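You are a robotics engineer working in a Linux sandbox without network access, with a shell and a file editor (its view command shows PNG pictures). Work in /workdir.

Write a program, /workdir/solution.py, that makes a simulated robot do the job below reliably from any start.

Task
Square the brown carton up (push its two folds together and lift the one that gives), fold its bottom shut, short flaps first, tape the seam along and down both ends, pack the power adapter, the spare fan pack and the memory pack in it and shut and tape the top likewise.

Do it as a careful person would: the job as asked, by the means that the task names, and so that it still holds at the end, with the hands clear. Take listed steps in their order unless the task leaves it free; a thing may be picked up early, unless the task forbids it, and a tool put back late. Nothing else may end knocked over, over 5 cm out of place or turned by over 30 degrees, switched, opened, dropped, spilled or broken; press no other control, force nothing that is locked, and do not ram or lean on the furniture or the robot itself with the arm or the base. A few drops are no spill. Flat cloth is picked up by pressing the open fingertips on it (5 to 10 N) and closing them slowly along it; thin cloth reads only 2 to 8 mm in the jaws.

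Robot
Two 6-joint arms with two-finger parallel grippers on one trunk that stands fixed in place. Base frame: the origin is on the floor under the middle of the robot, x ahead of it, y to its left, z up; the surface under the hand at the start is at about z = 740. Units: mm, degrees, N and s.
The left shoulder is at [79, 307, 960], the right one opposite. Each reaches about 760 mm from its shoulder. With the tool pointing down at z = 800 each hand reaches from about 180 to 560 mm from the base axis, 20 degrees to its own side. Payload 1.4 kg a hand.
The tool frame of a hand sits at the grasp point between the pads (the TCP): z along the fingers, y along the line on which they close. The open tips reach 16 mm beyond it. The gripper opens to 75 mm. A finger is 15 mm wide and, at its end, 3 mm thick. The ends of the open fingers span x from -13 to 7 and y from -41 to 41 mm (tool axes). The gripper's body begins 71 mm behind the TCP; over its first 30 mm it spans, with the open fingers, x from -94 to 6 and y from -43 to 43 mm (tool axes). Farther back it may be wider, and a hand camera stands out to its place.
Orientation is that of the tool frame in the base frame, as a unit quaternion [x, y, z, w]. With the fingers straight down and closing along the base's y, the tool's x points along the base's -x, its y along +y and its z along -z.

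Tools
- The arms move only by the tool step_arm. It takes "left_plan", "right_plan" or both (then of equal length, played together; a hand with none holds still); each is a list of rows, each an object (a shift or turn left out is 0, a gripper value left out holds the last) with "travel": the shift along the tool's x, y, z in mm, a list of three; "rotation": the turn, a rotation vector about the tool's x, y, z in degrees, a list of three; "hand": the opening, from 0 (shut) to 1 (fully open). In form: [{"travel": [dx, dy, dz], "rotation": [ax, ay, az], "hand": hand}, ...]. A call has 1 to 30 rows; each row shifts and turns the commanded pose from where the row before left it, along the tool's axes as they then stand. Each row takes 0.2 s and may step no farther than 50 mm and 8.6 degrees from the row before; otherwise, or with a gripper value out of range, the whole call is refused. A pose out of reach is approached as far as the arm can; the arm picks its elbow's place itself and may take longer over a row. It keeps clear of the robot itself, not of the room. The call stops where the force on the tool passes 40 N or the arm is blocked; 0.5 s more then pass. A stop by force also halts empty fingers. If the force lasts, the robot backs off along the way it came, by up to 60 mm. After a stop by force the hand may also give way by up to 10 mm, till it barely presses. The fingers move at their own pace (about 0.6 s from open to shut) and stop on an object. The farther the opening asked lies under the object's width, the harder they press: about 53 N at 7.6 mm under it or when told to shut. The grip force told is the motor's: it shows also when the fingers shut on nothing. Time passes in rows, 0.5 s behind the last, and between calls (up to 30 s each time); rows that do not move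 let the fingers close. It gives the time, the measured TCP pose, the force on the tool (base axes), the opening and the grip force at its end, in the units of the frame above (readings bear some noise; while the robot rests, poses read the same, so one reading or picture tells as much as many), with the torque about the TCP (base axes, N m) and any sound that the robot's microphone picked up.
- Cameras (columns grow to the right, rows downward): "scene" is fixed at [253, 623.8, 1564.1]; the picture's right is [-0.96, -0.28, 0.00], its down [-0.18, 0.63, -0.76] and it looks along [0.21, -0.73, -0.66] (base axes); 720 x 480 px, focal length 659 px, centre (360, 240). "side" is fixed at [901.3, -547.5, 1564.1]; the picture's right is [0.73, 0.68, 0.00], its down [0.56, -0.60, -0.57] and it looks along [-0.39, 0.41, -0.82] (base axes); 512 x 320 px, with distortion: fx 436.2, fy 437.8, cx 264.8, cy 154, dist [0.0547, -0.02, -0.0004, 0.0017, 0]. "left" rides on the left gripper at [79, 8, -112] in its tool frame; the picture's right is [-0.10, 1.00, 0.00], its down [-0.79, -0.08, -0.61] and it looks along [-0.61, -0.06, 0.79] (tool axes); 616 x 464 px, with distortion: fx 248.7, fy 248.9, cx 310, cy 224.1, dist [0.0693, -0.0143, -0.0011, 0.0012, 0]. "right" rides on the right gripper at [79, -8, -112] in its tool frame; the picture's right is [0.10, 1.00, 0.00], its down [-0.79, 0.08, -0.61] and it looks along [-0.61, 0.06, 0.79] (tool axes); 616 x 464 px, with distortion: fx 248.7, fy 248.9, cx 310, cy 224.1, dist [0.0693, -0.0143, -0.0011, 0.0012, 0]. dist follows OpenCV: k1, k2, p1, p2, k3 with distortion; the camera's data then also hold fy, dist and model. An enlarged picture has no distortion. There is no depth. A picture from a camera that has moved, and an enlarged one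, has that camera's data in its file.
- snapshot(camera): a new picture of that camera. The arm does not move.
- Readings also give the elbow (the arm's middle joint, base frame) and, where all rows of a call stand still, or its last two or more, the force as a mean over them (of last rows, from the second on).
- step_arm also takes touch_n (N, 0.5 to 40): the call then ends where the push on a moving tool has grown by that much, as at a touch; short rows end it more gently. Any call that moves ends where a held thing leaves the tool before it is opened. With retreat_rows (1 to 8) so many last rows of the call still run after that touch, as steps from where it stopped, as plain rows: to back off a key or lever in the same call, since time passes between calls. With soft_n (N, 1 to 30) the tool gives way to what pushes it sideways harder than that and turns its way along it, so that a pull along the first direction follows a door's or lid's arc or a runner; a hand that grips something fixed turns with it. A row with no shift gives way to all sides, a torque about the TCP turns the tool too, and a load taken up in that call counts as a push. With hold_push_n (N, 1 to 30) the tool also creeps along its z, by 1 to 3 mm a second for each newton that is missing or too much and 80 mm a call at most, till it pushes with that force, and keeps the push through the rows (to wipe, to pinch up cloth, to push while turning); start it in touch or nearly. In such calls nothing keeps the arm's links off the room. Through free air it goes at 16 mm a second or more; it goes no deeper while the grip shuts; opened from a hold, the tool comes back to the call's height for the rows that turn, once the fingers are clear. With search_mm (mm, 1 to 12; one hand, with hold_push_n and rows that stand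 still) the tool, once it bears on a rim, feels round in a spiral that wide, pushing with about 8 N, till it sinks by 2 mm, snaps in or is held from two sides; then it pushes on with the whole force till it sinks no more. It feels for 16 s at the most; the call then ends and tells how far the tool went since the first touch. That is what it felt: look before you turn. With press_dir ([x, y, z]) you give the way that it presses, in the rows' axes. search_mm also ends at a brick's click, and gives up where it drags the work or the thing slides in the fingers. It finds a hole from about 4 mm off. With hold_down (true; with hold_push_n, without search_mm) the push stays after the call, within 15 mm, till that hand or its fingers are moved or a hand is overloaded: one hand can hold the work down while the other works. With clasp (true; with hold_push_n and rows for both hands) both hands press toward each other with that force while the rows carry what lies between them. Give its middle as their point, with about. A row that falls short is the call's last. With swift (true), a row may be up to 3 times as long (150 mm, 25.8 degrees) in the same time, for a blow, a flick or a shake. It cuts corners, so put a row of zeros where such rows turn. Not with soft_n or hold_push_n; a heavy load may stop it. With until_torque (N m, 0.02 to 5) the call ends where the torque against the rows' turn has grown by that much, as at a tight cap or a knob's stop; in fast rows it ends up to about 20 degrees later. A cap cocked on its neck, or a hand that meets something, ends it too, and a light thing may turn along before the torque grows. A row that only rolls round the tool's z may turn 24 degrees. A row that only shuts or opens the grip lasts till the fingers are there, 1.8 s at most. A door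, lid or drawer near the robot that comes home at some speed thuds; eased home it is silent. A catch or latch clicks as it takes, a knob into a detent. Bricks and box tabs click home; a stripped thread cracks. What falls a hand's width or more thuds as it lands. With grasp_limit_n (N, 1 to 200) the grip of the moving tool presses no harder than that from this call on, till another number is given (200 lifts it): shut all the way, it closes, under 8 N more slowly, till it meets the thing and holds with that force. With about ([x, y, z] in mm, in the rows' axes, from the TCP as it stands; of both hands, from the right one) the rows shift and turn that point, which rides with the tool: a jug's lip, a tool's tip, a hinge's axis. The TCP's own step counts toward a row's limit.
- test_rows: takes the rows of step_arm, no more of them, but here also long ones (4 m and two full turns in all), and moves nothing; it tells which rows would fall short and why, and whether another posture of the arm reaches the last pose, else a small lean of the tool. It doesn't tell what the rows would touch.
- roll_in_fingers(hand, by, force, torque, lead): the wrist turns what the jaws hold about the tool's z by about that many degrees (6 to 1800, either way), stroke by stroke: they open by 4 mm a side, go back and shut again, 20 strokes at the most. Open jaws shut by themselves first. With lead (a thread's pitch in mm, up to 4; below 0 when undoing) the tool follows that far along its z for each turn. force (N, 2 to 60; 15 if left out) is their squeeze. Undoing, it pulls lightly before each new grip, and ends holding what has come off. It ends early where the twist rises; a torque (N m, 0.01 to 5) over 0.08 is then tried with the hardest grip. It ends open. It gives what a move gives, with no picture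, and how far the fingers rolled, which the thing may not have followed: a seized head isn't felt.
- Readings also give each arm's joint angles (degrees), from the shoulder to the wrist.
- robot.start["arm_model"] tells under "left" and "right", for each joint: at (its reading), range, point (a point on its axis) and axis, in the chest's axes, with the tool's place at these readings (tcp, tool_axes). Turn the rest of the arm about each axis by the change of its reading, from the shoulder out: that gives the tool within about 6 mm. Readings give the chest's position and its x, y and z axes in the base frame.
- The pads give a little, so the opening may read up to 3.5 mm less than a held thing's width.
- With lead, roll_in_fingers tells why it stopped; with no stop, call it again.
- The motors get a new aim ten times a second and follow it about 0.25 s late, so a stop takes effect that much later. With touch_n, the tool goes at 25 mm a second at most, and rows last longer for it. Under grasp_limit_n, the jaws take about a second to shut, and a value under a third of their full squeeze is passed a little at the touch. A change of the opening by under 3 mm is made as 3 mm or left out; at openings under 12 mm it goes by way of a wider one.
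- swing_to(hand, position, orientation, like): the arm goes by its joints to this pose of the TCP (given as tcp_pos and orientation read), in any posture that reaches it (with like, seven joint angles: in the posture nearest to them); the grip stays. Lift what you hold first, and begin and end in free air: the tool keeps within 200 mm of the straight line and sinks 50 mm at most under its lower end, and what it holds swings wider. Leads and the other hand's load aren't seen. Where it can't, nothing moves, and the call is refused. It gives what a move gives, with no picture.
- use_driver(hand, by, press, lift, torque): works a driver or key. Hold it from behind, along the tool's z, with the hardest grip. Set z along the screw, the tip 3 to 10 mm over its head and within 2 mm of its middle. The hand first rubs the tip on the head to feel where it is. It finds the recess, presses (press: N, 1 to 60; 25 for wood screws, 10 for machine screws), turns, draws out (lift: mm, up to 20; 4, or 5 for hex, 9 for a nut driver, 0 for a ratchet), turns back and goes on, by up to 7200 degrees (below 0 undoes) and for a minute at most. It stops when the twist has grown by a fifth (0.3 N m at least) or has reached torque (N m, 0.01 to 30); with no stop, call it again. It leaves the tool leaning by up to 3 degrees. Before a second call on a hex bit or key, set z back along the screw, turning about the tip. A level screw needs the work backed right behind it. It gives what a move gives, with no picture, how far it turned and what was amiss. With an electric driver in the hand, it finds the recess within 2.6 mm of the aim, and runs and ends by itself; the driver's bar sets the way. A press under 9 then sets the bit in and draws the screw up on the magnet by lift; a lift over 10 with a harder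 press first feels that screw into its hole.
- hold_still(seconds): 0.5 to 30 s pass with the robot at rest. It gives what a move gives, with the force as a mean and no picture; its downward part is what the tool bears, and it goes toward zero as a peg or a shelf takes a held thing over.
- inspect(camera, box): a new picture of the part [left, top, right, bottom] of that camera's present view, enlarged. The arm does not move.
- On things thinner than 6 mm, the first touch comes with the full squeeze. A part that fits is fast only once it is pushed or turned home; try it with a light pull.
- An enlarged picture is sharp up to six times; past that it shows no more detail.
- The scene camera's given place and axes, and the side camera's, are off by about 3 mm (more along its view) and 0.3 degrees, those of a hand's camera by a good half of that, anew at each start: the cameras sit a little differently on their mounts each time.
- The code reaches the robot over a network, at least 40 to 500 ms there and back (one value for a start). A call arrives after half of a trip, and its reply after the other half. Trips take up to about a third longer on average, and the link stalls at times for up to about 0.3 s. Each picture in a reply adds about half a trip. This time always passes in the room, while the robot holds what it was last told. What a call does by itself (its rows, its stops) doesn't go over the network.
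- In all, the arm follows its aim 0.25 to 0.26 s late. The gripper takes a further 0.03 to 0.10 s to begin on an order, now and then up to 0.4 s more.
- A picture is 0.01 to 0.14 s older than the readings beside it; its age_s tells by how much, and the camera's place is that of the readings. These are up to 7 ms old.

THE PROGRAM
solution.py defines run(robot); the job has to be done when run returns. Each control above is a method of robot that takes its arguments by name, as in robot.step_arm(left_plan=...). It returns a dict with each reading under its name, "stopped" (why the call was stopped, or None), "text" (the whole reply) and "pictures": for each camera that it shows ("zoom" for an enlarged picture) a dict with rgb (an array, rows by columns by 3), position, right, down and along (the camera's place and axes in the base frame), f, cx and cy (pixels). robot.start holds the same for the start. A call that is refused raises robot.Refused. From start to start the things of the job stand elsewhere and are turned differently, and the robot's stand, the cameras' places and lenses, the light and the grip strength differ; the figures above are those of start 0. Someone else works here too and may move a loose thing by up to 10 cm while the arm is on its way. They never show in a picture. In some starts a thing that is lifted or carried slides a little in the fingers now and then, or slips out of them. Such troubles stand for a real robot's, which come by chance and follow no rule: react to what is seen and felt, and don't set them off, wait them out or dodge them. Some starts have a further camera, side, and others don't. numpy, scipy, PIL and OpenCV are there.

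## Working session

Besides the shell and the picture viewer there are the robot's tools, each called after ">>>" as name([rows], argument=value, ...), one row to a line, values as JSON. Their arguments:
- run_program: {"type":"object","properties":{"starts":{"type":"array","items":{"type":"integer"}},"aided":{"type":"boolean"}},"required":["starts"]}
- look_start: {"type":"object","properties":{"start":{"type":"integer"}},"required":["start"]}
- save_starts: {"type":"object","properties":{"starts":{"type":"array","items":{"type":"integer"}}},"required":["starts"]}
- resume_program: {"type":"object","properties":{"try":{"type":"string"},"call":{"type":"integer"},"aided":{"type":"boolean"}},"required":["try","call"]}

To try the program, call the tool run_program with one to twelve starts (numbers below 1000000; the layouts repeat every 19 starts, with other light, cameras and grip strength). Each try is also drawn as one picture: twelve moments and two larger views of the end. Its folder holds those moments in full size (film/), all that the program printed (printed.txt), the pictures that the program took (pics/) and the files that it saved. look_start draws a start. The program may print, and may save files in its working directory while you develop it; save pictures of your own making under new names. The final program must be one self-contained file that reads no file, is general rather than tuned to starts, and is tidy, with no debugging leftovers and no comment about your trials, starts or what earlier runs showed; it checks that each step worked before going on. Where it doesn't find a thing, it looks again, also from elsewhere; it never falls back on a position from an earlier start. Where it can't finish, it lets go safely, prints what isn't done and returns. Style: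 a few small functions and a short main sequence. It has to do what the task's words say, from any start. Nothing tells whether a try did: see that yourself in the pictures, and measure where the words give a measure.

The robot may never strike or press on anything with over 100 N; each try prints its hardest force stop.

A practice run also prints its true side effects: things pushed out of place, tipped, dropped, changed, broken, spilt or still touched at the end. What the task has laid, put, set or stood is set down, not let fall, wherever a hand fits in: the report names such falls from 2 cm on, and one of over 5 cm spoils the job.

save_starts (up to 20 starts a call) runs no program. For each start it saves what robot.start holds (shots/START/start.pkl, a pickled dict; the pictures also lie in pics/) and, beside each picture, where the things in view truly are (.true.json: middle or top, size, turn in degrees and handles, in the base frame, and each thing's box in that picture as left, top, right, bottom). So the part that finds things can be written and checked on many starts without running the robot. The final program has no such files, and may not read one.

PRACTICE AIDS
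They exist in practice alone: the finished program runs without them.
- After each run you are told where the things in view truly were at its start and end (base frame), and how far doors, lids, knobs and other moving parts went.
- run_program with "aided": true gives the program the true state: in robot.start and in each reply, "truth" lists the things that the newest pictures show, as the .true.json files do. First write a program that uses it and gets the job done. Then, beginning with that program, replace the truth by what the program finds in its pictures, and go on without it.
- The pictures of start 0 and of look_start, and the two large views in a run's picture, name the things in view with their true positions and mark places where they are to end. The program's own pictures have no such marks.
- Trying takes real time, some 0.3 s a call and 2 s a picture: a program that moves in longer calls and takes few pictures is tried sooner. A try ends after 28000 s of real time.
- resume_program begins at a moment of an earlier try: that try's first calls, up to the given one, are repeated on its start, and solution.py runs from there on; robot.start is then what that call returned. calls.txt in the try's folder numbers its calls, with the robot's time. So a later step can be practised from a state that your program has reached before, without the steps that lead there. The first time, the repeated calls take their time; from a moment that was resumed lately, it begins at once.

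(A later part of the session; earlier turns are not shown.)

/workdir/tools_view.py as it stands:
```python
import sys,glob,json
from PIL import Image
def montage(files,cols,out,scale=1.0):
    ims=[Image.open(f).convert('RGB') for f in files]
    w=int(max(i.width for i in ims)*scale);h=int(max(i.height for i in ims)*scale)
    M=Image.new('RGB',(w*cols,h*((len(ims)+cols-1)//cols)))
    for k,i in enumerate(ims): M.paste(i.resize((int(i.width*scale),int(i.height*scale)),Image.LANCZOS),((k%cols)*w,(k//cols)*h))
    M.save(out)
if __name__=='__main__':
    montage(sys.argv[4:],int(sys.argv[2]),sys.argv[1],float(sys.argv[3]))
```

```bash
cd /workdir/dev; cat motion.py plan.py cart.py gunx.py
```

```text
class Rig:
    """The two arms: keeps each hand's commanded pose and turns poses into rows."""

    def __init__(self, robot):
        self.robot = robot
        self.last = robot.start
        self.cmd = {h: self.read(h) for h in SIDE}

    def read(self, hand):
        return pose(self.last[hand + '_tcp_pos'], Rotation.from_quat(self.last[hand + '_orientation']).as_matrix())

    def force(self, hand):
        return np.array(self.last[hand + '_wrist_force'])

    def width(self, hand):
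        return self.last[hand + '_gripper_width']

    def play(self, paths, grips=None, **options):
        """Run equally long lists of poses, one pose a row."""
        count = len(next(iter(paths.values())))
        for hand, path in paths.items():
            worst = min(path, key=lambda T: joint_margin(hand, T))
            if joint_margin(hand, worst) < 0:
                print('REACH', hand, worst[:3, 3], joints_for(hand, worst))
                raise RuntimeError('reach')
        for first in range(0, count, 30):
            plans = {}
            for hand, path in paths.items():
                rows = []
                for T in path[first:first + 30]:
                    step = inv(self.cmd[hand]) @ T
                    rows.append({'travel': step[:3, 3].tolist(), 'rotation': rotvec(step[:3, :3]).tolist()})
                    self.cmd[hand] = T
                if grips and grips.get(hand) is not None:
                    rows[0]['hand'] = grips[hand] / 75.0
                plans[hand + '_plan'] = rows
            self.last = self.robot.step_arm(**plans, **options)
            if 'out of reach' in self.last['text'] or 'short by' in self.last['text']:
                print([line for line in self.last['text'].split('\n') if 'short by' in line or 'out of reach' in line])
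            if 'heard' in self.last['text']:
                print('     ', [line for line in self.last['text'].split('\n') if 'heard' in line][0])
            if self.last['stopped']:
                print('stopped', self.last['stopped'])
                self.cmd = {h: self.read(h) for h in SIDE}
                return False
        return True

    def move(self, left=None, right=None, step=30.0, turn=7.0, grips=None, **options):
        """Move straight through the way points given for one or both hands."""
        goals = {h: g if isinstance(g, list) else [g] for h, g in (('left', left), ('right', right)) if g is not None}
        paths = {h: [] for h in goals}
        for k in range(len(next(iter(goals.values())))):
            starts = {h: paths[h][-1] if paths[h] else self.cmd[h] for h in goals}
            gaps = [inv(starts[h]) @ goals[h][k] for h in goals]
            n = max(1, *(math.ceil(max(np.linalg.norm(g[:3, 3]) / step, np.linalg.norm(rotvec(g[:3, :3])) / turn)) for g in gaps))
            for h in goals:
                paths[h] += [between(starts[h], goals[h][k], (i + 1) / n) for i in range(n)]
        return self.play(paths, grips, **options)

    def grip(self, hand, width, **options):
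        return self.play({hand: [self.cmd[hand]] * 3}, {hand: width}, **options)

    def settle(self, hand, T, tolerance=1.0, tries=4):
        """Bring the measured pose to T, making up for the joints' friction."""
        for _ in range(tries):
            miss = T[:3, 3] - self.read(hand)[:3, 3]
            if np.linalg.norm(miss) < tolerance:
                break
            self.move(**{hand: pose(self.cmd[hand][:3, 3] + 0.8 * miss, T[:3, :3])})


def margins(hand, p, R):
    """Least distance (degrees) from a joint limit for many tool poses at once."""
    s = -SIDE[hand]
    w = p + R @ (-44, 0, -166.3) - (60, 300 * SIDE[hand], 960)
    yaw = np.arctan2(w[..., 1], w[..., 0])
    c, n = np.cos(yaw)[..., None], np.sin(yaw)[..., None]
    ahead, aside, up = c * R[..., 0, :] + n * R[..., 1, :], c * R[..., 1, :] - n * R[..., 0, :], R[..., 2, :]
    swing = -np.arcsin(np.clip(aside[..., 2], -1, 1))
    pitch = np.arctan2(ahead[..., 2], up[..., 2])
    pitch = pitch + 2 * np.pi * (pitch < -np.pi / 4)
    roll = np.arctan2(aside[..., 0], aside[..., 1])
    r = np.hypot(w[..., 0], w[..., 1]) - 20 - 74 * np.sin(pitch)
    z = w[..., 2] - 74 * np.cos(pitch)
    upper, fore = 264.0, math.hypot(60, 245)
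    reach = (r * r + z * z - upper ** 2 - fore ** 2) / (2 * upper * fore)
    bend = np.arccos(np.clip(reach, -1, 1))
    shoulder = np.arctan2(r, z) - np.arctan2(fore * np.sin(bend), upper + fore * np.cos(bend))
    elbow = bend + math.atan2(60, 245)
    q = np.degrees(np.stack([s * yaw, shoulder, elbow, pitch - shoulder - elbow, s * swing + np.pi / 2, s * roll], -1))
    least = np.minimum(np.minimum(q - LIMITS[:, 0], LIMITS[:, 1] - q).min(-1), q[..., 2] - 24)
    return np.where(reach > 1, -11 - 100 * (reach - 1), least)


def all_turns(step=10):
    """Tool axes for a grid of leans and rolls."""
    turns = []
    for lean in range(0, 91, step):
        for way in np.arange(0, 360, 360 / max(1, round(360 / step * math.sin(math.radians(lean))))):
            tilt = rot('z', way) @ rot('y', -lean) @ rot('z', -way)
            turns += [tilt @ down(roll) for roll in range(0, 360, 15)]
    return np.array(turns)


TURNS = all_turns()


def box_gap(points, T, half):
    """Distance of points from a box, below zero inside it."""
    d = np.abs(apply(inv(T), points)) - half
    return np.linalg.norm(np.maximum(d, 0), axis=-1) + np.minimum(d.max(-1), 0)


NUDGES = np.array(sorted(((x, y, z) for x in range(-60, 61, 5) for y in range(-60, 61, 5) for z in range(-60, 61, 10)), key=np.linalg.norm))
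NUDGE_SIZE, NUDGES = np.linalg.norm(NUDGES, axis=1), from_rotvec(NUDGES)


def eased(hand, point, R, offset=(0, 0, 16), margin=10.0):
    """Pose with the tool's point `offset` at `point`, turned from R as little as the reach asks."""
    turns = NUDGES @ R
    places = point - turns @ np.asarray(offset, float)
    best = np.argmin(NUDGE_SIZE + 10 * np.maximum(margin - margins(hand, places, turns), 0))
    return pose(places[best], turns[best])

def carton_truth(g, r=None):
    """Carton frame from the truth: X along the seam, Z toward the bottom flaps."""
    T = truth(g, r); c = np.array(T['brown carton']['centre'], float)
    Z = None
    for k in ('left wall', 'right wall', 'back wall'):
        if k in T: Z = unit(T[k]['axis'])
    X = None
    if 'back bottom flap' in T: X = -unit(T['back bottom flap']['axis'])
    elif 'front bottom flap' in T: X = unit(T['front bottom flap']['axis'])
    elif 'back top flap' in T: X = unit(T['back top flap']['axis'])
    elif 'front top flap' in T: X = -unit(T['front top flap']['axis'])
    if Z is None or X is None: return None
    R = aim(Z, X)
    w = math.radians(np.mean(walls(g)) if r is None and walls(g) else 90)
    return pose(c - 76.7 * (R[:, 1] * math.sin(w) + R[:, 0] * math.cos(w)), R)
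def cshow(g, tag='', r=None):
    C = carton_truth(g, r); T = truth(g, r)
    fl = ' '.join(f"{''.join(w[0] for w in k.split()[:2])}={t['now']:.0f}" for k, t in sorted(T.items()) if 'now' in t)
    print(tag, None if C is None else (C[:3, 3], C[:3, 0] * 100, C[:3, 2] * 100), fl, 'F', g.force('left'), g.force('right'))
    return C

def flap_at(end, a, r, along=0.0, off=5.0):
    """Point on the outside of a flap in the carton frame, and the way to push it. end: (+-1,0) short, (0,+-1) long."""
    e = np.array([end[0], end[1], 0.0]); t = math.radians(a); Z = np.array([0, 0, 1.0])
    hinge = e * (111.75, 76.7, 0) + Z * (41.5 if end[0] else 45.5)
    n = e * math.cos(t) + Z * math.sin(t)
    return hinge + r * (Z * math.cos(t) - e * math.sin(t)) + off * n + along * np.abs(e[[1, 0, 2]]), -n
def press(hand, C, R, p, F=(0, 0, 0), offset=(0, 0, 16)):
    T = eased(hand, apply(C, p), C[:3, :3] @ R, offset, margin=12)
    return pushing(hand, T, C[:3, :3] @ np.asarray(F, float))
def fold(hand, C, R, end, a, r=55, along=0, k=4.5):
    p, d = flap_at(end, a, r, along)
    return press(hand, C, R, p, d * k * 55 / r * np.clip(0.35 + a / 140, 0, 1) * (a > 0))
def wedge(hand, C, R, end, a, along=0.0, slope=41, s=22, T0=None, lean=22):
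    """Command that holds a flap at angle a with a steep push on its edge."""
    T0 = T0 or (240 if end[0] else 420)
    e = np.array([end[0], end[1], 0.0]); Z = np.array([0, 0, 1.0])
    g = math.radians(max(a, slope))
    p = flap_at(end, a, 76, along, 0)[0] + s * (e * math.sin(g) - Z * math.cos(g)) + 4 * (e * math.cos(g) + Z * math.sin(g))
    lean = math.radians(np.clip(90 - a, 0, lean))
    F = T0 * np.clip(0.4 + a / 25, 0, 1) / ((76 if a < slope else 76 - s) * max(math.sin(math.radians(a) + lean), 0.3))
    return press(hand, C, R, p, F * (-e * math.sin(lean) - Z * math.cos(lean)))
def watch(g, C, tag='', limit=25):
    N = cshow(g, tag)
    if N is not None and (np.linalg.norm(N[:3, 3] - C[:3, 3]) > limit or np.linalg.norm(rotvec(N[:3, :3] @ C[:3, :3].T)) > 12 or abs(np.mean(walls(g)) - 88) > 14):
        zoom(g, 'side', C[:3, 3] + (0, 0, 50), 300); raise SystemExit
    return N
def cshow(g, tag='', r=None):
    C = carton_truth(g, r); T = truth(g, r)
    fl = ' '.join(f"{''.join(w[0] for w in k.split()[:2])}={t['now']:.0f}" for k, t in sorted(T.items()) if 'now' in t and ('bottom' in k or abs(t['now']) > 3 and 'top' in k))
    print(tag, None if C is None else f"{C[:3, 3].round()} y{math.degrees(math.atan2(C[1, 0], C[0, 0])):.0f} t{math.degrees(math.acos(min(1, C[2, 2]))):.0f} w{np.mean(walls(g)):.0f}", fl, 'F', g.force('left').round(), g.force('right').round())
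    return C

ROLLER = np.array([141.5, -50.5, 0])
def gun_cmd(G, HOLD, F=(0, 0, 0)):
    T = G @ HOLD
    q = joints_for('right', T)
    assert joint_margin('right', T) > 0, q
    tau = jacobian('right', q, apply(G, (20, -5, -3)))[:3].T @ (0, 0, 5.2) + jacobian('right', q, apply(G, ROLLER))[:3].T @ F
    return link_frames('right', q + np.degrees(tau / STIFFNESS))[-1]
def gun_at(p, nose, yaw=0):
    R = rot('z', yaw) @ rot('y', nose) @ rot('x', 90)
    return pose(np.array(p) - R @ ROLLER, R)
def gshow(g, HOLD, tag=''):
    G = g.read('right') @ inv(HOLD); T = truth(g); t = T.get('red tape gun', {}); c = T.get('brown carton', {})
    print(tag, 'roller', apply(G, ROLLER), 'nose', round(math.degrees(math.atan2(-G[2, 0], G[2, 1]))), 'F', g.force('right'), 'L', g.read('left')[:3, 3], g.force('left'), 'gun', t.get('centre'), G[:3, 3], 'c', c.get('centre'), c.get('yaw'),
          [l for l in g.last['text'].split('\n') if not l.startswith(('time', 'left_', 'right_', 'chest', 'left j', 'right j', 'taken'))])
def gun_hold(tilt, x=-50, sign=1):
    t = math.radians(tilt)
    return tip_at((x, -17.5, -14), aim((math.sin(t), 0, -math.cos(t)), (sign, 0, 0)))
def on_path(s, gap=0.0, top=47.5, end=113.5):
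    """Roller's middle and the way it presses, s mm along the tape (0 = middle of the seam)."""
    r = 12 + gap; a = abs(s); e = np.sign(s) or 1
    t = np.clip((a - end) / 19, 0, 1) * math.pi / 2
    n = np.array([e * math.sin(t), 0, math.cos(t)])
    return np.array([e * min(a, end), 0, top - max(a - end - 19, 0)]) + r * n, -n
def nose_at(s): return np.interp(s, (-135, -110, -40, 100, 125), (96, 78, 58, 48, 42))
def rol(g, C, H, p, nose, F=(0, 0, 0)):
    return gun_cmd(C @ gun_at(p, nose, 180), H, C[:3, :3] @ np.array(F, float))
def tshow(g, C, H, tag):
    G = inv(C) @ g.read('right') @ inv(H)
    t = truth(g).get('red tape gun'); d = t and C[:3, :3].T @ (t['centre'] - (C @ G)[:3, 3])
    print(f'{tag} roller {apply(G, ROLLER)} nose {math.degrees(math.atan2(-G[2, 0], G[2, 1])):.0f} ax {G[[0, 2], 2] * 57.3} Fc {C[:3, :3].T @ g.force("right") + (0, 0, 5.2)} true-read {d}')
    x = [l for l in g.last['text'].split('\n') if not l.startswith(('time', 'left_', 'right_', 'chest', 'left j', 'right j', 'taken', 'stops so', 'heard'))]
    if x: print('     ', x)
def fixcmd(g, H):
    import glob
    B = pickle.load(open(glob.glob('/workdir/runs/042*/cp_held.pkl')[0], 'rb'))[1]['cmd']['right']
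    g.cmd['right'] = gun_cmd(B @ inv(H), H) @ inv(B) @ g.cmd['right']
def hold(g, hand, F, rows=15):
    d = g.read(hand)[:3, :3].T @ (0, 0, -1)
    return g.play({hand: [g.cmd[hand]] * rows}, hold_push_n=F, press_dir=d.tolist(), hold_down=True)
def guess(g, h):
    T = g.read(h); q = joints_for(h, T)
    w = np.r_[g.force(h), 1000 * np.array(g.last[h + '_torque'])]
    g.cmd[h] = link_frames(h, q - np.degrees(jacobian(h, q, T[:3, 3]).T @ w / STIFFNESS))[-1]
def leave(g, h, T):
    guess(g, h); g.move(**{h: T}); g.cmd[h] = g.read(h)
def lookat(hand, eye, target):
    d = unit(np.array(target, float) - eye)
    R = aim(d, (0, 0, -1)) @ rot('y', 37.7)
    return pose(eye - R @ (79, 8 * SIDE[hand], -112), R)
def endwall(g, C, H):
    leave(g, 'left', press('left', C, aim((-0.5, 0.7, -0.5), (0, 0, -1)), (50, -130, 110)))
    g.move(right=[rol(g, C, H, (170, 0, 110), 60), rol(g, C, H, (-130, 60, 110), 80)])
    g.move(left=[press('left', C, aim((-0.7, 0.3, -0.7), (0, 0, -1)), (200, -50, 130)), lookat('left', apply(C, (330, 0, 190)), apply(C, (110, 0, 0)))], grips={'left': 75})
    snap(g, 'left')
```

```bash
cd /workdir/dev; for f in e5 e10 e17 e20 e22; do echo "#### $f"; cat $f.py; done; echo; cat body.py dbg.py mk.sh
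```

```text
#### e5

def run(robot):
    g, _ = begin(robot)
    c = np.array(truth(g)['brown carton']['centre'])
    RL = aim((0.2, -0.65, -1), (-1, 0, 0))
    L = lambda dy, z: tip_at((c[0] - 5, c[1] + 112 + dy, z), RL)
    RR = aim((0.15, 0.0, -1), (-1, 0, 0))
    Rr = lambda dy, z: tip_at((c[0] - 5, c[1] - 265 + dy, z), RR)
    g.move(L(15, 830), Rr(-10, 830), grips={'left': 0, 'right': 0})
    g.move(L(15, 745), Rr(-10, 742), step=15); brief(g)
    g.move(L(-3, 748), Rr(-10, 750), step=15); brief(g)
    A = g.read('left')
    g.move(pushing('left', A, (0, -2, -10)), Rr(20, 750), step=8); brief(g, 'touch')
    B = g.read('right')
    for F, dz in ((8, 0), (12, 8), (16, 12), (20, 16), (24, 20)):
        g.move(pushing('left', A, (0, -F * 0.7, -10)), pushing('right', pose((0, 0, dz)) @ B, (0, F, 0)), step=10); brief(g, (F, dz))
        if max(walls(g)) > 4 or abs(g.read('right')[1, 3] - B[1, 3]) > 25: break
    arc = lambda a, r=150: pose((0, 150 - r * math.cos(math.radians(a)), r * math.sin(math.radians(a)) - 5)) @ B
    for a, F in ((12, 15), (20, 10), (30, 6), (45, 3), (60, 2), (75, 2), (90, 2), (105, 2)):
        g.move(pushing('left', A, (0, -F * 0.7, -6)), pushing('right', arc(a), (0, F, 0)), step=10); brief(g, a)
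    g.move(right=pushing('right', arc(110), (0, 2, -4)), step=10); brief(g, 110)
    checkpoint(g, 'up', A=A, B=B, c=c)
    g.move(left=[pose((0, 0, 5)) @ A, pose((-40, 120, 70)) @ A, pose((-100, 220, 150)) @ A], step=20); brief(g, 'left off')
    for top in (125, 140, 155):
        for a in range(110, top + 1, 15):
            g.move(right=pushing('right', arc(a), (0, 1, -4)), step=10); brief(g, a)
        g.move(right=[arc(a, 150) for a in range(top, 99, -15)] + [arc(80, 190)], step=10); brief(g, 'released')
        g.last = robot.hold_still(seconds=5); g.robot.n += 1; brief(g)
        checkpoint(g, f'set{top}', c=c)
        a = walls(g)[0]
        if a > 85: break
        g.move(right=[arc(a - 15, 190), arc(a - 15, 150), pushing('right', arc(a), (0, 1, -4)), pushing('right', arc(95), (0, 1, -4))], step=10); brief(g, 'again')
    tshow(g, zoom(g, 'side', c + (0, -75, 50), 320))
#### e10
def run(robot):
    g, s = begin(robot, ('013', 'set155'))
    C0 = cshow(g)
    Z = np.array([0, 0, 1.0]); X = np.array([1.0, 0, 0])
    def stand(p, yaw, lift=0): return pose((p[0], p[1], 748 + 121 + lift), rot('z', yaw))
    C1 = stand((385, -150), 125)
    H = max((tip_at((0, -76.7, 88), aim(-Z - 1.3 * X, f * (X - Z))) for f in (1, -1)), key=lambda H: min(joint_margin('left', C @ H) for C in (C0, C1)))
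    hinge = pose((0, -76.7, 45.5)); B = C0 @ hinge @ pose(R=rot('x', 27)) @ inv(hinge)
    print([joints_for('left', C @ H) for C in (B, between(B, C1, .5), C1)])
    Cg = C0; C0 = B
    g.move(left=[pose((0, 0, 30)) @ C0 @ H @ pose((0, 0, -70)), pose((0, 0, -25)) @ C0 @ H @ pose((0, 0, -60))], right=[pose((-30, -130, 40)) @ g.cmd['right']] * 2, grips={'left': 60}); cshow(g)
    g.move(left=pose((0, 0, -15)) @ C0 @ H, step=12); cshow(g); show(g)
    g.move(left=C0 @ H, step=4, grips={'left': 0}, grasp_limit_n=40); cshow(g); show(g)
    zoom(g, 'side', C0[:3, 3], 300)
    g.grip('left', 0); up = pose((0, 0, 930 - C0[2, 3])) @ C0; g.move(left=up @ H, step=10); cshow(g); show(g)
    g.last = g.robot.hold_still(seconds=2); show(g)
    zoom(g, 'side', C0[:3, 3], 300)
    for t in (0.33, 0.66, 1):
        g.move(left=between(up, pose((0, 0, 50)) @ C1, t) @ H, step=12, turn=4); cshow(g, t); show(g)
    zoom(g, 'side', C0[:3, 3], 300)
    g.move(left=C1 @ H, step=6); cshow(g); show(g)
    g.grip('left', 40); cshow(g)
    g.move(left=C1 @ H @ pose((0, 0, -70)), step=15); cshow(g)
    checkpoint(g, 'P1')
    zoom(g, 'side', C0[:3, 3], 300)
#### e17
def run(robot):
    try: go(robot)
    except SystemExit: print('ABORT')
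def go(robot):
    g, s = begin(robot, ('024', 'P1'))
    C = cshow(g)
    g.move(left=[pose((0, 0, 30)) @ g.cmd['left'], pose((-60, 130, 30)) @ g.cmd['left']])
    for e in (1, -1):
        R = aim((0.47 * e, -0.05, -1), (0, 1, 0))
        W = lambda a: wedge('right', C, R, (e, 0), a, 15)
        g.move(right=[press('right', C, R, (-130, 60, 150)), press('right', C, R, (e * 130, 15, 150)), press('right', C, R, (e * 130, 15, 105))][e < 0:], grips={'right': 0}); watch(g, C)
        for a in (0, 15, 30, 45, 60, 75, 90):
            g.move(right=[W(max(0, a - 7.5)), W(a)], step=8); watch(g, C, a)
            if a == 30: zoom(g, 'side', C[:3, 3] + (0, 0, 50), 300)
        g.move(right=[W(70), press('right', C, R, (e * 100, 15, 100)), press('right', C, R, (e * 110, 15, 140))], step=15); C = watch(g, C, 'off')
    checkpoint(g, 'short')
    zoom(g, 'side', C[:3, 3] + (0, 0, 50), 300)
#### e20
def run(robot):
    try: go(robot)
    except SystemExit: print('ABORT')
def tip(g, h='right'):
    N = carton_truth(g)
    return apply(inv(N) @ g.read(h), (0, 0, 16)).round().tolist() if N is not None else None
def go(robot):
    g, s = begin(robot, ('032', 'short'))
    C = cshow(g)
    RR = aim((0, 0.0, -1), (0, 1, 0))
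    P = lambda x, z, F=(0, 0, 0): press('right', C, RR, (x, 22, z), F)
    g.move(right=[P(0, 150), P(125, 140), P(125, 105)], grips={'right': 75}); watch(g, C)
    g.move(right=[P(120, 90), P(102, 72, (0, 0, -2)), P(98, 58, (0, 0, -3)), P(96, 45, (0, 0, -4))], step=8); watch(g, C)
    g.move(right=P(96, 5, (0, 0, -4)), step=8); watch(g, C)
    for w in (45, 10):
        g.move(right=[P(116 - w / 2, 3, (0, 0, -4))] * 4, step=4, grips={'right': w}, grasp_limit_n=30); watch(g, C, g.width('right'))
    g.move(right=[P(96, 10)] * 3, step=8, grips={'right': 75}); watch(g, C, g.width('right'))
    g.move(right=[P(96, 50), P(100, 145)], step=12); C = watch(g, C)
    RH = aim((0, -0.3, -1), (0, 1, 0))
    H = lambda a: wedge('right', C, RH, (-1, 0), a, -22, slope=0, s=18)
    g.move(right=[press('right', C, RH, (-95, -22, 140)), press('right', C, RH, (-95, -22, 110))], grips={'right': 0})
    g.move(right=[H(40), H(60), H(80), H(95)], step=8); C = watch(g, C)
    checkpoint(g, 'creased')
    for e in (1, -1):
        R = aim((-0.8, 0.45 * e, -0.38), (0, 0, -1))
        F = lambda a: wedge('left', C, R, (0, e), a, 55, slope=60, s=20, lean=16, T0=420)
        g.move(left=[press('left', C, R, (150, 60 * e, 150)), press('left', C, R, (55, 97 * e, 150)), press('left', C, R, (55, 97 * e, 125))], grips={'left': 0})
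        for a in (0, 15, 30, 45, 60, 75, 90):
            g.move(left=[F(max(0, a - 7.5)), F(a)], step=8); watch(g, C, (a, tip(g, 'left')))
        zoom(g, 'side', C[:3, 3] + (0, 0, 50), 300)
        if e > 0:
            g.move(right=[press('right', C, RH, (-60, -22, 150)), press('right', C, RH, (-160, 60, 150))]); watch(g, C, 'right off')
        for k in range(2 * (e > 0)):
            g.move(left=[F(60), press('left', C, R, (55, 50 * e, 115))], step=10); watch(g, C, 'released')
            g.move(left=[F(50), F(70), F(92)], step=10); watch(g, C, 'again')
            if k: g.last = g.robot.hold_still(seconds=20); cshow(g)
        g.move(left=[F(60), press('left', C, R, (55, 50 * e, 115)), press('left', C, R, (100, 40 * e, 150))], step=10); C = watch(g, C, 'released')
        checkpoint(g, f'long{e}')
    zoom(g, 'side', C[:3, 3] + (0, 0, 50), 300)
#### e22
def run(robot):
    try: go(robot)
    except SystemExit: print('ABORT')
def gtruth(g, r=None):
    t = truth(g, r).get('red tape gun'); return t and (t['centre'], t['yaw'], t['tilt'])
def go(robot):
    g, s = begin(robot, ('037', 'long-1'))
    C = cshow(g)
    G = pose((402, -512, 777), rot('z', 6)); G2 = pose((385, -490, 777), rot('z', 42))
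    H1 = gun_hold(25, -50, -1); H = gun_hold(18)
    up = lambda z: pose((0, 0, z))
    g.move(right=[up(150) @ G @ H1, up(60) @ G @ H1], grips={'right': 55})
    g.move(right=up(2) @ G @ H1, step=12)
    g.play({'right': [g.cmd['right']] * 4}, {'right': 0}, grasp_limit_n=200); print(g.width('right'))
    g.move(right=[gun_cmd(up(15) @ G, H1), gun_cmd(up(15) @ G2, H1), gun_cmd(up(2) @ G2, H1), G2 @ H1], step=8, turn=4)
    g.grip('right', 55)
    g.move(right=up(70) @ G2 @ H1)
    g.move(right=[up(70) @ G2 @ gun_hold(0, -50, -1) @ pose(R=rot('z', 0))])
    T = g.cmd['right']; q = joints_for('right', T); q2 = joints_for('right', up(70) @ G2 @ H); print(q, q2)
    g.play({'right': [link_frames('right', q + (q2 - q) * t)[-1] for t in np.linspace(0, 1, 28)[1:]]})
    G2 = pose((388, -490, 777), rot('z', 42))
    g.move(right=[up(50) @ G2 @ H, up(2) @ G2 @ H], step=12); show(g)
    g.play({'right': [g.cmd['right']] * 4}, {'right': 0}); print(g.width('right'))
    g.move(right=gun_cmd(up(120) @ G2, H), step=12)
    A = C @ gun_at((-175, 0, 40), 96, 180)
    g.move(right=gun_cmd(A, H), step=15, turn=4); gshow(g, H)
    checkpoint(g, 'gun', H=H)
    RL = aim((-1, 0, -0.22), (0, 0, -1)); O = (6, 0, 16)
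    g.move(left=[press('left', C, RL, (60, 0, 150), offset=O), press('left', C, RL, (25, -4, 105), offset=O)], grips={'left': 24})
    print(joints_for('left', g.cmd['left'])); zoom(g, 'side', C[:3, 3] + (0, 0, 80), 250)
    g.move(left=[press('left', C, RL, (25, -2, 70), (0, 0, -8), O), press('left', C, RL, (25, 0, 47.5), (0, 0, -17), O)], step=6); C = cshow(g)
    gshow(g, H)
    checkpoint(g, 'ready', H=H)
    zoom(g, 'side', C[:3, 3] + (0, 0, 80), 350)



def hand_points(hand, width):
    """Points on the outline of a hand, in its tool frame."""
    w = width / 2
    half = [(0, w + 2, 16), (-12, w + 5, 5), (5, w + 5, 5), (-45, w + 8, -25), (6, w + 15, -25), (-82, w + 10, -62), (6, w + 26, -62),
            (-94, 48, -75), (6, 48, -75), (-94, 48, -100), (6, 48, -100), (-44, 32, -130), (-44, 36, -166)]
    camera = [(79 + a, 8 * SIDE[hand] + b, -112 + c) for a, b, c in ((18, 0, 0), (0, 18, 0), (0, -18, 0), (0, 0, 18), (0, 0, -18), (-40, 0, -5))]
    return np.array(half + [(x, -y, z) for x, y, z in half] + camera + [(-76, 0, -130), (-12, 0, -130), (-80, 0, -166), (-8, 0, -166)], float)


from PIL import Image
import pickle
np.set_printoptions(precision=1, suppress=True, linewidth=200)
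_n = [0]


def show(rig, tag=''):
    out = f'{tag} t={rig.last["time"]}'
    for h in SIDE:
        T = rig.read(h); C = rig.cmd[h]
        out += f' | {h[0]} {T[:3,3]} err {T[:3,3]-C[:3,3]} {rotvec(T[:3,:3]@C[:3,:3].T)} F {rig.force(h)} w {rig.width(h)}'
    extra = [l for l in rig.last['text'].split('\n') if not l.startswith(('time', 'left_', 'right_', 'chest', 'left joints', 'right joints', 'taken'))]
    print(out, extra if extra else '')


def truth(rig, r=None):
    return {t['name'].replace('brown carton ', ''): t for t in (r or rig.last).get('truth', [])}


def tshow(rig, r=None):
    T = truth(rig, r)
    s = ''
    for k in ('brown carton', 'inside', 'red tape gun'):
        if k in T: s += f" {k}: {T[k].get('centre', T[k].get('top'))} y{T[k].get('yaw')} t{T[k].get('tilt')};"
    s += ' ' + ' '.join(f"{''.join(w[0:2] for w in k.split()[:2])}={t['now']:.0f}" for k, t in sorted(T.items()) if 'now' in t)
    print('   ', s)


def snap(rig, cam, tag='', box=None):
    r = rig.robot.inspect(camera=cam, box=box) if box else rig.robot.snapshot(camera=cam)
    p = r['pictures']['zoom' if box else cam]
    _n[0] += 1
    name = f's{_n[0]:02d}_{tag}_{cam}'
    Image.fromarray(p['rgb']).save(name + '.png')
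    pickle.dump({'pic': p, 'truth': r.get('truth'), 'last': {k: v for k, v in rig.last.items() if k != 'pictures'}}, open(name + '.pkl', 'wb'))
    return r


def proj(p, X):
    d = np.asarray(X, float) - p['position']
    return np.array([d @ p['right'] / (d @ p['along']) * p['f'] + p['cx'], d @ p['down'] / (d @ p['along']) * p['f'] + p['cy']])


def zoom(rig, cam, X, half, tag=''):
    p = _cams.get(cam)
    if p is None:
        p = _cams[cam] = rig.robot.snapshot(camera=cam)['pictures'][cam]
    u, v = proj(p, X); H, W = p['rgb'].shape[:2]
    a = half * p['f'] / np.linalg.norm(np.asarray(X) - p['position']); b = a * H / W
    u = np.clip(u, a, W - a); v = np.clip(v, b, H - b)
    return snap(rig, cam, tag, [int(max(0, u - a)), int(max(0, v - b)), int(min(W, u + a)), int(min(H, v + b))])
_cams = {}
import builtins
_log = open('log.txt', 'w')
def print(*a, **k):
    builtins.print(*a, **k, file=_log, flush=True)


def walls(g):
    T = truth(g)
    return [T[k]['now'] for k in ('left wall', 'right wall') if k in T] + [180 - T[k]['now'] for k in ('back wall',) if k in T]


def brief(g, tag=''):
    T = truth(g); c = T.get('brown carton', {})
    print(tag, ' | '.join(f'{g.read(h)[:3,3]} F{g.force(h)}' for h in SIDE), 'walls', np.array(walls(g)), c.get('centre'), c.get('yaw'), c.get('tilt'))


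class Counted:
    def __init__(self, robot, n=0):
        self._r, self.n, self.start, self.Refused = robot, n, robot.start, robot.Refused

    def __getattr__(self, k):
        f = getattr(self._r, k)
        def call(**a):
            self.n += 1
            return f(**a)
        return call


def checkpoint(g, name, **state):
    d = {k: v for k, v in g.__dict__.items() if k != 'robot'}
    pickle.dump((g.robot.n, d, state, _cams), open(f'cp_{name}.pkl', 'wb'))
    print('CHECKPOINT', name, g.robot.n)


def begin(robot, cp=None):
    if cp is None:
        g = Rig(Counted(robot)); _cams.update(robot.start['pictures'])
        return g, {}
    import glob
    n, d, state, cams = pickle.load(open(glob.glob(f'/workdir/runs/{cp[0]}*/cp_{cp[1]}.pkl')[0], 'rb'))
    g = Rig.__new__(Rig); g.__dict__.update(d); g.robot = Counted(robot, n); _cams.update(cams)
    return g, state
#!/bin/bash
# usage: mk.sh part1 part2 ...  -> /workdir/solution.py
cd /workdir/dev; cat "$@" > /workdir/solution.py; python3 -c "import ast;ast.parse(open('/workdir/solution.py').read())"
```

```bash
cd /workdir/dev; for f in e26 e29 e30 e31 e33 e34 e35; do echo "#### $f"; cat $f.py; done; echo; cat vis.py an.py; cat ../log.sh ../last.sh
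```

```text
#### e26
def run(robot):
    try: go(robot)
    except SystemExit: print('ABORT')
def go(robot):
    g, s = begin(robot, ('042', 'held')); H = s['H']
    C = cshow(g)
    RL = aim((-1, 0, -1.2), (0, 0, -1)); O = (0, 0, 16)
    g.move(left=press('left', C, RL, (70, -4, 52), (0, 0, -5), O), right=rol(g, C, H, (-150, 0, 5), 96), step=10)
    d = g.read('left')[:3, :3].T @ (0, 0, -1)
    g.play({'left': [g.cmd['left']] * 15}, hold_push_n=16, press_dir=d.tolist(), hold_down=True); C = cshow(g); show(g)
    checkpoint(g, 'held', H=H, C=C)
    for p, nose, F in (((-130, 0, 5), 96, (0, 0, 0)), ((-125, 0, 5), 96, (4, 0, 0)), ((-125, 0, 5), 96, (7, 0, 0)), ((-125, 0, 25), 96, (7, 0, 0)), ((-125, 0, 45), 96, (5, 0, 0)), ((-125, 0, 65), 90, (0, 0, 0)), ((-100, 0, 68), 80, (0, 0, 0)), ((-100, 0, 59), 75, (0, 0, -8)), ((-50, 0, 59), 65, (0, 0, -8))):
        g.move(right=rol(g, C, H, p, nose, F), step=5, turn=3); tshow(g, C, H, p)
        if p[2] in (45, 68) or p[0] == -50: zoom(g, 'scene', apply(C, (-100, 0, 40)), 130); zoom(g, 'side', apply(C, (-100, 0, 40)), 130)
    checkpoint(g, 'mid', H=H, C=C)
#### e29
def run(robot):
    try: go(robot)
    except SystemExit: print('ABORT')
def go(robot):
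    g, s = begin(robot, ('044', 'held')); H = s['H']; C = s['C']; fixcmd(g, H)
    for p, nose, F in (((-140, 5, -20), 96, (0, 0, 0)), ((-123, 5, -20), 96, (2, 0, 0)), ((-123, 5, -20), 96, (4, 0, 0)), ((-123, 5, -5), 96, (4, 0, 0)), ((-123, 5, 10), 96, (4, 0, 0)), ((-123, 5, 10), 96, (6, 0, 0)), ((-123, 5, 25), 96, (6, 0, 0)), ((-123, 5, 40), 96, (4, 0, 0)), ((-125, 5, 50), 96, (0, 0, 0))):
        g.move(right=rol(g, C, H, p, nose, F), step=5, turn=3); tshow(g, C, H, (p, F[0]))
        if p[2] in (-5, 25, 50): zoom(g, 'scene', apply(C, (-110, 0, 20)), 100)
    checkpoint(g, 'end', H=H, C=C)
#### e30
def run(robot):
    try: go(robot)
    except SystemExit: print('ABORT')
def go(robot):
    g, s = begin(robot, ('048', 'end')); H = s['H']; C = s['C']
    def way(*pts):
        for p, nose, F in pts:
            g.move(right=rol(g, C, H, p, nose, F), step=5, turn=3); tshow(g, C, H, (p, F))
    way(((-122, 4, 66), 88, (0, 0, 0)), ((-104, 4, 66), 80, (0, 0, 0)), ((-102, 4, 58), 76, (0, 0, -5)), ((-60, 3, 58), 66, (1, 0, -8)))
    RE = aim((-0.5, 0.7, -0.5), (0, 0, -1))
    T = g.cmd['left']; show(g)
    g.move(left=[pose((0, 0, 10)) @ T]); show(g)
    g.move(left=[C @ pose((40, -10, 70)) @ inv(C) @ g.read('left')]); show(g)
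    g.cmd['left'] = g.read('left')
    g.move(left=press('left', C, RE, (50, -130, 100)), grips={'left': 0}); show(g)
    way(((100, 1, 58), 50, (1.5, 0, -8)))
    g.move(left=[press('left', C, RE, (10, -58, 70)), press('left', C, RE, (10, -56, 47), (0, 0, -4))], step=10); hold(g, 'left', 12); show(g)
    checkpoint(g, 'corner', H=H, C=C)
    way(((115, 1, 58), 46, (1, 0, -4)), ((133, 1, 52), 42, (0, 0, -1)), ((130, 1, 35), 40, (-1, 0, -1)), ((125, 1, 30), 40, (-4, 0, -1)), ((125, 1, 15), 40, (-4, 0, -1)), ((125, 1, 0), 40, (-4, 0, -1)), ((125, 1, -15), 40, (-4, 0, -1)))
    checkpoint(g, 'low', H=H, C=C)
    zoom(g, 'side', apply(C, (110, 0, 20)), 200)
    way(((125, 1, -15), 50, (-3, 0, -1)), ((128, 1, -15), 60, (-3, 0, -1)), ((132, 1, -15), 70, (-3, 0, -1)), ((150, 1, -15), 70, (0, 0, 0)), ((175, 1, 0), 70, (0, 0, 0)))
    zoom(g, 'side', apply(C, (110, 0, 20)), 200); zoom(g, 'scene', apply(C, (110, 0, 20)), 200)
    checkpoint(g, 'cut', H=H, C=C)
#### e31
def run(robot):
    try: go(robot)
    except SystemExit: print('ABORT')
def go(robot):
    g, s = begin(robot, ('049', 'corner')); H = s['H']; C = s['C']
    def way(*pts):
        for p, nose, F in pts:
            g.move(right=rol(g, C, H, p, nose, F), step=4, turn=3); tshow(g, C, H, (p, F))
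    way(((136, -5, 44), 40, (0, 0, 0)), ((133, -5, 28), 24, (0, 0, 0)))
    way(*[((122, -5, z), 24, (-4, 0, 0)) for z in (28, 18, 8, -2, -12, -22)])
    print(truth(g).get('red tape gun'))
    way(*[((123, -3, -22), n, (-3, 0, 0)) for n in (36, 48, 60)], ((160, -3, -20), 58, (0, 0, 0)))
    endwall(g, C, H)
#### e33
def run(robot):
    try: go(robot)
    except SystemExit: print('ABORT')
def rolled(g, C, tag):
    N = carton_truth(g)
    if N is None: print(tag, 'unseen'); return
    D = inv(C) @ N
    print(tag, 'c', D[:3, 3].round(), 'rx', round(math.degrees(math.atan2(D[2, 1], D[1, 1]))), 'X', (D[:3, 0] * 57).round(), 'tips', [apply(inv(N) @ g.read(h), (0, 0, 16)).round().tolist() for h in SIDE], 'F', [(C[:3, :3].T @ g.force(h)).round().tolist() for h in SIDE])
def go(robot):
    g, s = begin(robot, ('049', 'cut')); H = s['H']; C = s['C']
    up = lambda z: pose((0, 0, z))
    leave(g, 'left', press('left', C, aim((-0.5, 0.7, -0.5), (0, 0, -1)), (50, -130, 110)))
    g.move(right=[rol(g, C, H, (170, 0, 110), 60), rol(g, C, H, (-130, 0, 110), 70), rol(g, C, H, (-190, 0, 60), 80), rol(g, C, H, (-175, 0, 40), 96)])
    G2 = pose((388, -490, 777), rot('z', 42))
    g.move(right=gun_cmd(up(120) @ G2, H), step=15, turn=5)
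    g.move(right=[gun_cmd(up(4) @ G2, H), G2 @ H], step=10); g.grip('right', 55); g.move(right=up(100) @ G2 @ H)
    C = cshow(g)
    RR = rot('x', -58) @ aim((math.sin(math.radians(38)), 0, -math.cos(math.radians(38))), (0, -1, 0))
    RL = aim((-1, 0, -1), (0, 1, 0))
    R = lambda x, y, z, F=0, up=0: pushing('right', C @ tip_at((-x, y, z - 121), RR), C[:3, :3] @ (F, 0, up))
    L = lambda x, y, z, F=0, up=0: pushing('left', C @ tip_at((x, y, z - 121), RL), C[:3, :3] @ (-F, 0, up))
    T = g.cmd['right']; q = joints_for('right', T); q2 = joints_for('right', R(190, 55, 150)); print(q, q2)
    g.play({'right': [link_frames('right', q + (q2 - q) * t)[-1] for t in np.linspace(0, 1, 28)[1:]]}, {'right': 0})
    g.move(left=[L(170, 0, 240), L(150, 55, 95)], right=[R(170, 55, 120), R(150, 55, 95)]); rolled(g, C, 'near')
    checkpoint(g, 'near', C=C)
    both = lambda *a, **k: g.move(L(*a), R(*a), **k)
    both(114, 55, 95, step=6); rolled(g, C, 'touch')
    both(114, 55, 95, 8, step=6); rolled(g, C, 'clasp')
    zoom(g, 'side', C[:3, 3], 300)
    for y, z in ((55, 110), (50, 125), (40, 140), (30, 155), (20, 170), (20, 185)):
        both(114, y, z, 8, 0.5, step=6); rolled(g, C, z)
    zoom(g, 'side', C[:3, 3], 300)
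    checkpoint(g, 'air', C=C)
#### e34
def run(robot):
    try: go(robot)
    except SystemExit: print('ABORT')
def rolled(g, C, tag):
    N = carton_truth(g)
    if N is None: print(tag, 'unseen'); return
    D = inv(C) @ N
    print(tag, 'c', D[:3, 3].round(), 'rx', round(math.degrees(math.atan2(D[2, 1], D[1, 1]))), 'X', (D[:3, 0] * 57).round(), 'tips', [apply(inv(N) @ g.read(h), (0, 0, 16)).round().tolist() for h in SIDE], 'F', [(C[:3, :3].T @ g.force(h)).round().tolist() for h in SIDE])
def go(robot):
    g, s = begin(robot, ('054', 'air')); C = s['C']
    RR = rot('x', -58) @ aim((math.sin(math.radians(38)), 0, -math.cos(math.radians(38))), (0, -1, 0))
    RL = aim((-1, 0, -1), (0, 1, 0))
    R = lambda x, y, z, F=0, up=0: pushing('right', C @ tip_at((-x, y, z - 121), RR), C[:3, :3] @ (F, 0, up))
    L = lambda x, y, z, F=0, up=0: pushing('left', C @ tip_at((x, y, z - 121), RL), C[:3, :3] @ (-F, 0, up))
    both = lambda *a, **k: g.move(L(*a), R(*a), **k)
    both(114, 95, 172, 8, 0.5, step=8); rolled(g, C, 'over')
    for th in (108, 118, 130, 142, 155, 168, 180):
        _, y, z = (0, 70, -4) - rot('x', th) @ (0, -136.5, 71.5)
        both(114, y, z, 8, 0, step=6); rolled(g, C, (th, round(y), round(z)))
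    both(114, y, z + 4, 0, 0, step=6); rolled(g, C, 'soft')
    both(150, y, z + 10, step=10); rolled(g, C, 'off')
    checkpoint(g, 'upright', C=C)
    cshow(g, '', zoom(g, 'side', C[:3, 3], 300))
#### e35
def run(robot):
    g, _ = begin(robot)
    c = np.array(truth(g).get('brown carton', {'centre': (380, -255, 750)})['centre']) + (0, -75, 0)
    rng = np.random.default_rng(int(c[0]))
    def swing(h, T):
        q = joints_for(h, g.cmd[h]); q2 = joints_for(h, T); n = max(2, int(np.abs(q2 - q).max() / 4) + 1)
        return [link_frames(h, q + (q2 - q) * t)[-1] for t in np.linspace(0, 1, n + 1)[1:]]
    for h, o in (('right', 'left'), ('left', 'right')):
        park = tip_at((250, 520 * SIDE[o], 960), down(40 * SIDE[o]))
        g.play({o: swing(o, park)})
        k = 0
        while k < 16:
            lean, way, roll, D = rng.uniform(0, 55), rng.uniform(0, 360), rng.uniform(0, 360), rng.uniform(300, 400)
            R = rot('z', way) @ rot('y', lean) @ down(roll)
            T = pose(c - R @ (np.array((79, 0, -112)) + D * unit((-0.25, 0, 1))), R)
            if joint_margin(h, T) < 8 or T[0, 3] > c[0] + 80: continue
            path = swing(h, T)
            if min(apply(P, hand_points(h, 75))[:, 2].min() for P in path) < 830 or max(apply(P, hand_points(h, 75))[:, 0].max() for P in path) > c[0] + 190: continue
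            g.play({h: path}); g.robot.n += 0
            snap(g, h, str(k)); k += 1



class View:
    """A picture without lens distortion, with its camera's place."""

    def __init__(self, picture):
        axes = np.column_stack([picture['right'], picture['down'], picture['along']])
        self.place = pose(picture['position'], Rotation.from_matrix(axes).as_matrix())
        self.f = np.array([picture['f'], picture.get('fy', picture['f'])], float)
        self.centre = np.array([picture['cx'], picture['cy']]) - 0.5
        height, width = picture['rgb'].shape[:2]
        K = np.array([[self.f[0], 0, self.centre[0]], [0, self.f[1], self.centre[1]], [0, 0, 1]])
        u, v = cv2.initUndistortRectifyMap(K, np.array(picture.get('dist', np.zeros(5))), None, K, (width, height), cv2.CV_32FC1)
        self.rgb = cv2.remap(picture['rgb'].astype(np.float32), u, v, cv2.INTER_LINEAR)
        self.free = ((u > 1) & (v > 1) & (u < width - 2) & (v < height - 2)).astype(np.uint8)

    def pixels(self, local):
        return local[..., :2] / np.maximum(local[..., 2:], 5.0) * self.f + self.centre

    def project(self, points):
        return self.pixels(apply(inv(self.place), points))

    def on_level(self, pixels, z):
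        rays = np.c_[(np.reshape(pixels, (-1, 2)) - self.centre) / self.f, np.ones(np.size(pixels) // 2)] @ self.place[:3, :3].T
        return self.place[:3, 3] + rays * ((z - self.place[2, 3]) / rays[:, 2])[:, None]

    def hide(self, points, spread=0):
        """Mark what the convex thing with these corners covers as not seen."""
        local = apply(inv(self.place), points)
        if local[:, 2].max() > 20:
            hull = cv2.convexHull(np.clip(self.pixels(local), -5000, 5000).astype(np.int32))
            cv2.fillConvexPoly(self.free, hull, 0)
            cv2.polylines(self.free, [hull], True, 0, 2 * spread + 1)


def sample(image, pixels):
    flat = np.asarray(pixels, np.float32).reshape(-1, pixels.shape[-2], 2)
    return cv2.remap(image, flat[..., 0], flat[..., 1], cv2.INTER_LINEAR).reshape(pixels.shape[:-1] + image.shape[2:])


def outline(view, parts, spacing=5.0):
    """Points on the outline of convex parts (corners in the camera's frame), as weights of two corners, with outward normals."""
    hulls, first = [], 0
    for corners in parts:
        if corners[:, 2].min() > 15:
            pixels = view.pixels(corners)
            order = cv2.convexHull(pixels.astype(np.float32), returnPoints=False)[:, 0]
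            side = np.roll(pixels[order], -1, 0) - pixels[order]
            length = np.linalg.norm(side, axis=1) + 1e-9
            hulls.append((first + order, pixels[order], length, side[:, ::-1] * (1, -1) / length[:, None]))
        first += len(corners)
    if not hulls:
        return np.zeros((0, 2), int), np.zeros((0, 1)), np.zeros((0, 2))
    ends, share, normals = [], [], []
    for order, _, length, normal in hulls:
        run = np.r_[0, np.cumsum(np.minimum(length, 600))]
        at = np.arange(spacing / 2, run[-1], spacing)
        k = np.searchsorted(run, at) - 1
        ends.append(np.c_[order[k], np.roll(order, -1)[k]])
        share.append((at - run[k]) / np.diff(run)[k])
        normals.append(normal[k])
    ends, share, normals = np.vstack(ends), np.concatenate(share)[:, None], np.vstack(normals)
    corners = np.vstack(parts)
    pixels = view.pixels(corners[ends[:, 0]] * (1 - share) + corners[ends[:, 1]] * share)
    keep = (pixels > 2).all(1) & (pixels < np.array(view.free.shape[::-1]) - 3).all(1)
    for _, start, _, normal in hulls:
        for out in (0.3, 2.0, 5.0):
            keep &= ((pixels + out * normals) @ normal.T - (start * normal).sum(1)).max(1) > 0
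    return ends[keep], share[keep], normals[keep]


def edges_near(view, likeness, pixels, normals, reach):
    """Along each normal: how far off the thing's edge is, and how clear it is (below 0 where it is hidden)."""
    steps = np.arange(-reach - 4, reach + 4.1, 0.5)
    lines = pixels[:, None] + steps[:, None] * normals[:, None]
    values, free = sample(likeness, lines), sample(view.free.astype(np.float32), lines) > 0.99
    kernel = np.r_[np.linspace(0.5, 1, 8), 0, -np.linspace(1, 0.5, 8)][None] / 6
    drop = cv2.filter2D(values, -1, kernel)[:, 8:-8]
    clear = cv2.erode(free.astype(np.uint8), np.ones((1, 13)))[:, 8:-8] > 0
    steps = steps[8:-8]
    peaks = clear & (drop >= np.roll(drop, 1, 1)) & (drop >= np.roll(drop, -1, 1))
    peaks[:, [0, -1]] = False
    score = np.where(peaks, drop * (1 - 0.5 * (steps / reach) ** 2), 0)
    best = np.clip(score.argmax(1), 1, len(steps) - 2)
    a, b, c = (drop[np.arange(len(best)), best + k] for k in (-1, 0, 1))
    offset = steps[best] + np.clip(0.25 * (a - c) / np.minimum(a - 2 * b + c, -1e-6), -0.25, 0.25)
    return offset, np.where(clear[:, len(steps) // 2], np.where(score.max(1) > 0, b, 0), -1)


def fit_outline(view, likeness, shape, spread, reaches=(36, 30, 24, 18, 12, 9, 6, 4, 4), start=None):
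    """Find the values x (0 +- spread) at which the parts shape(x) match the picture.

    Returns x, its covariance, the share of the outline that matches and the number of matching points."""
    spread = np.asarray(spread, float)
    prior = np.linalg.inv(spread) if spread.ndim == 2 else np.diag(spread ** -2.0)
    x = np.zeros(len(prior)) if start is None else np.array(start, float)
    for reach in reaches:
        parts = shape(x)
        ends, share, normals = outline(view, parts)
        if len(ends) < 8:
            return x, np.linalg.inv(prior), 0.0, 0

        def pixels_of(parts):
            corners = np.vstack(parts)
            return view.pixels(corners[ends[:, 0]] * (1 - share) + corners[ends[:, 1]] * share)

        pixels = pixels_of(parts)
        J = np.column_stack([((pixels_of(shape(x + 0.05 * e)) - pixels) * normals).sum(1) / 0.05 for e in np.eye(len(x))])
        offset, clearness = edges_near(view, likeness, pixels, normals, reach)
        trust = np.clip((clearness - 0.1) / 0.3, 0, 1)
        step = np.zeros(len(x))
        for scale in reach * np.array([0.6, 0.4, 0.3, 0.2, 0.2]):
            miss = offset - J @ step
            weight = trust / (1 + (miss / scale) ** 2) ** 2 / (1.5 + 0.3 * reach) ** 2
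            information = J.T @ (J * weight[:, None]) + prior
            step = np.linalg.solve(information, J.T @ (weight * offset) - prior @ x)
        x = x + step
    matched = (np.abs(miss) < 1.8) & (trust > 0.3)
    fit_outline.debug = pixels + normals * (J @ step)[:, None], matched, clearness
    return x, np.linalg.inv(information), matched.sum() / max((clearness >= 0).sum(), 1), int(matched.sum())


CORNERS = np.array([(x, y, z) for x in (-1, 1) for y in (-1, 1) for z in (-1, 1)], float)


def block(low, high):
    return np.where(CORNERS < 0, low, high).astype(float)


def carton_parts(skew=0.0, flaps=np.zeros(8)):
    """Corners of the carton's plates. Walls and flaps go left, right, front, back; the flaps at +Z come first."""
    across = np.array([math.sin(math.radians(skew)), math.cos(math.radians(skew)), 0])
    X, Z = np.eye(3)[[0, 2]]
    parts = []
    for k, (middle, way, length, height) in enumerate(((110 * X, across, 75, 41.5), (-110 * X, -across, 75, 41.5),
                                                       (75 * across, -X, 110, 45.5), (-75 * across, X, 110, 45.5))):
        out = np.cross(way, Z)
        middle = middle + 1.75 * out
        parts.append(middle + CORNERS @ np.array([length * way, 1.75 * out, height * Z]))
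        for up, angle in ((Z, flaps[k]), (-Z, flaps[k + 4])):
            c, s = math.cos(math.radians(angle)), math.sin(math.radians(angle))
            along = c * up - s * out
            parts.append(middle + height * up + 38 * along + CORNERS @ np.array([(length - 2) * way, 1.75 * (c * out + s * up), 38 * along]))
    return parts


def brownness(view):
    r, g, b = np.moveaxis(cv2.GaussianBlur(view.rgb, (0, 0), 0.7), -1, 0)
    return np.clip((r - b) / (r + b + 12) / 0.3, -0.2, 1.0).astype(np.float32)


def hand_parts(width):
    """Convex parts of a hand in its tool frame."""
    w = width / 2
    finger = np.array([(-4, w, 17), (4, w, 17), (-4, w + 3, 17), (4, w + 3, 17), (-16, w, -5), (-16, w + 6, -5), (7, w, -30), (7, w + 15, -30),
                       (-86, w, -66), (-86, w + 14, -66), (7, w, -66), (7, w + 28, -62), (7, w + 28, -72)], float)
    return [finger, finger * (1, -1, 1), block((-94, -max(50, w + 28), -101), (7, max(50, w + 28), -62))]
exec(open('/workdir/dev/core.py').read()); exec(open('/workdir/dev/vis.py').read())
import pickle,glob,json,time
from PIL import Image
np.set_printoptions(precision=1, suppress=True, linewidth=200)
def load(f):
    f=glob.glob(f)[0] if '*' in f else f
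    return pickle.load(open(f,'rb'))
def save(im,f='/workdir/v/a.png'): Image.fromarray(np.asarray(im).astype(np.uint8)).save(f)
def readpose(last,h): return pose(last[h+'_tcp_pos'],Rotation.from_quat(last[h+'_orientation']).as_matrix())
def drawn(v,text=''):
    im=(v.rgb*(0.6+0.4*v.free[...,None])).astype(np.uint8).copy(); p,m,c=fit_outline.debug
    for a,b,d in zip(p,m,c):
        if d>=0: cv2.circle(im,(int(round(a[0])),int(round(a[1]))),1,(0,255,0) if b else (255,0,0),-1)
    cv2.putText(im,text,(5,im.shape[0]-8),0,0.55,(255,255,0),2)
    return im
def sheet(ims,cols=3,scale=1,f='/workdir/v/a.png'):
    ims=[cv2.resize(i,(int(616*scale),int(464*scale)),interpolation=cv2.INTER_AREA) for i in ims]
    ims+=[0*ims[0]]*(-len(ims)%cols); save(np.vstack([np.hstack(ims[k:k+cols]) for k in range(0,len(ims),cols)]),f)
FLAT={15:(375,-129),0:(474,-205),2:(330,-55),6:(380,-255)}
def flat_pose(x,y,yaw=-90,skew=88):
    R=rot('z',yaw+90)@np.array([[0,0,-1.],[1,0,0],[0,-1,0]])
    a=math.radians(skew)
    return pose(np.array([x,y,751.5])-R@(75*np.array([math.sin(a),math.cos(a),0])),R)
def things(s):
    d={}
    for k in (s%19,s%19+19):
        for f in glob.glob(f'/workdir/shots/{k}/pics/*.true.json'):
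            for t in json.load(open(f))['things']: d.setdefault(t['name'],t)
    return d
def plan_view(v,z,xr,yr,s):
    X,Y=np.meshgrid(np.arange(xr[1],xr[0],-1/s),np.arange(yr[1],yr[0],-1/s),indexing='ij')
    uv=v.project(np.stack([X,Y,0*X+z],-1)).astype(np.float32)
    return cv2.remap(v.rgb,uv[...,0],uv[...,1],cv2.INTER_LINEAR).astype(np.uint8)
#!/bin/bash
cd /workdir; cat $(ls -d runs/* | tail -1)/log.txt | sed 's/brown carton: //; s/inside.*None;//' | uniq
#!/bin/bash
# last.sh cols scale [glob]: montage of the newest run's pictures
cd /workdir; d=$(ls -d runs/* | tail -1); echo $d
python3 tools_view.py v/a.png ${1:-3} ${2:-0.8} $d/${3:-s[0-9]*.png}
```

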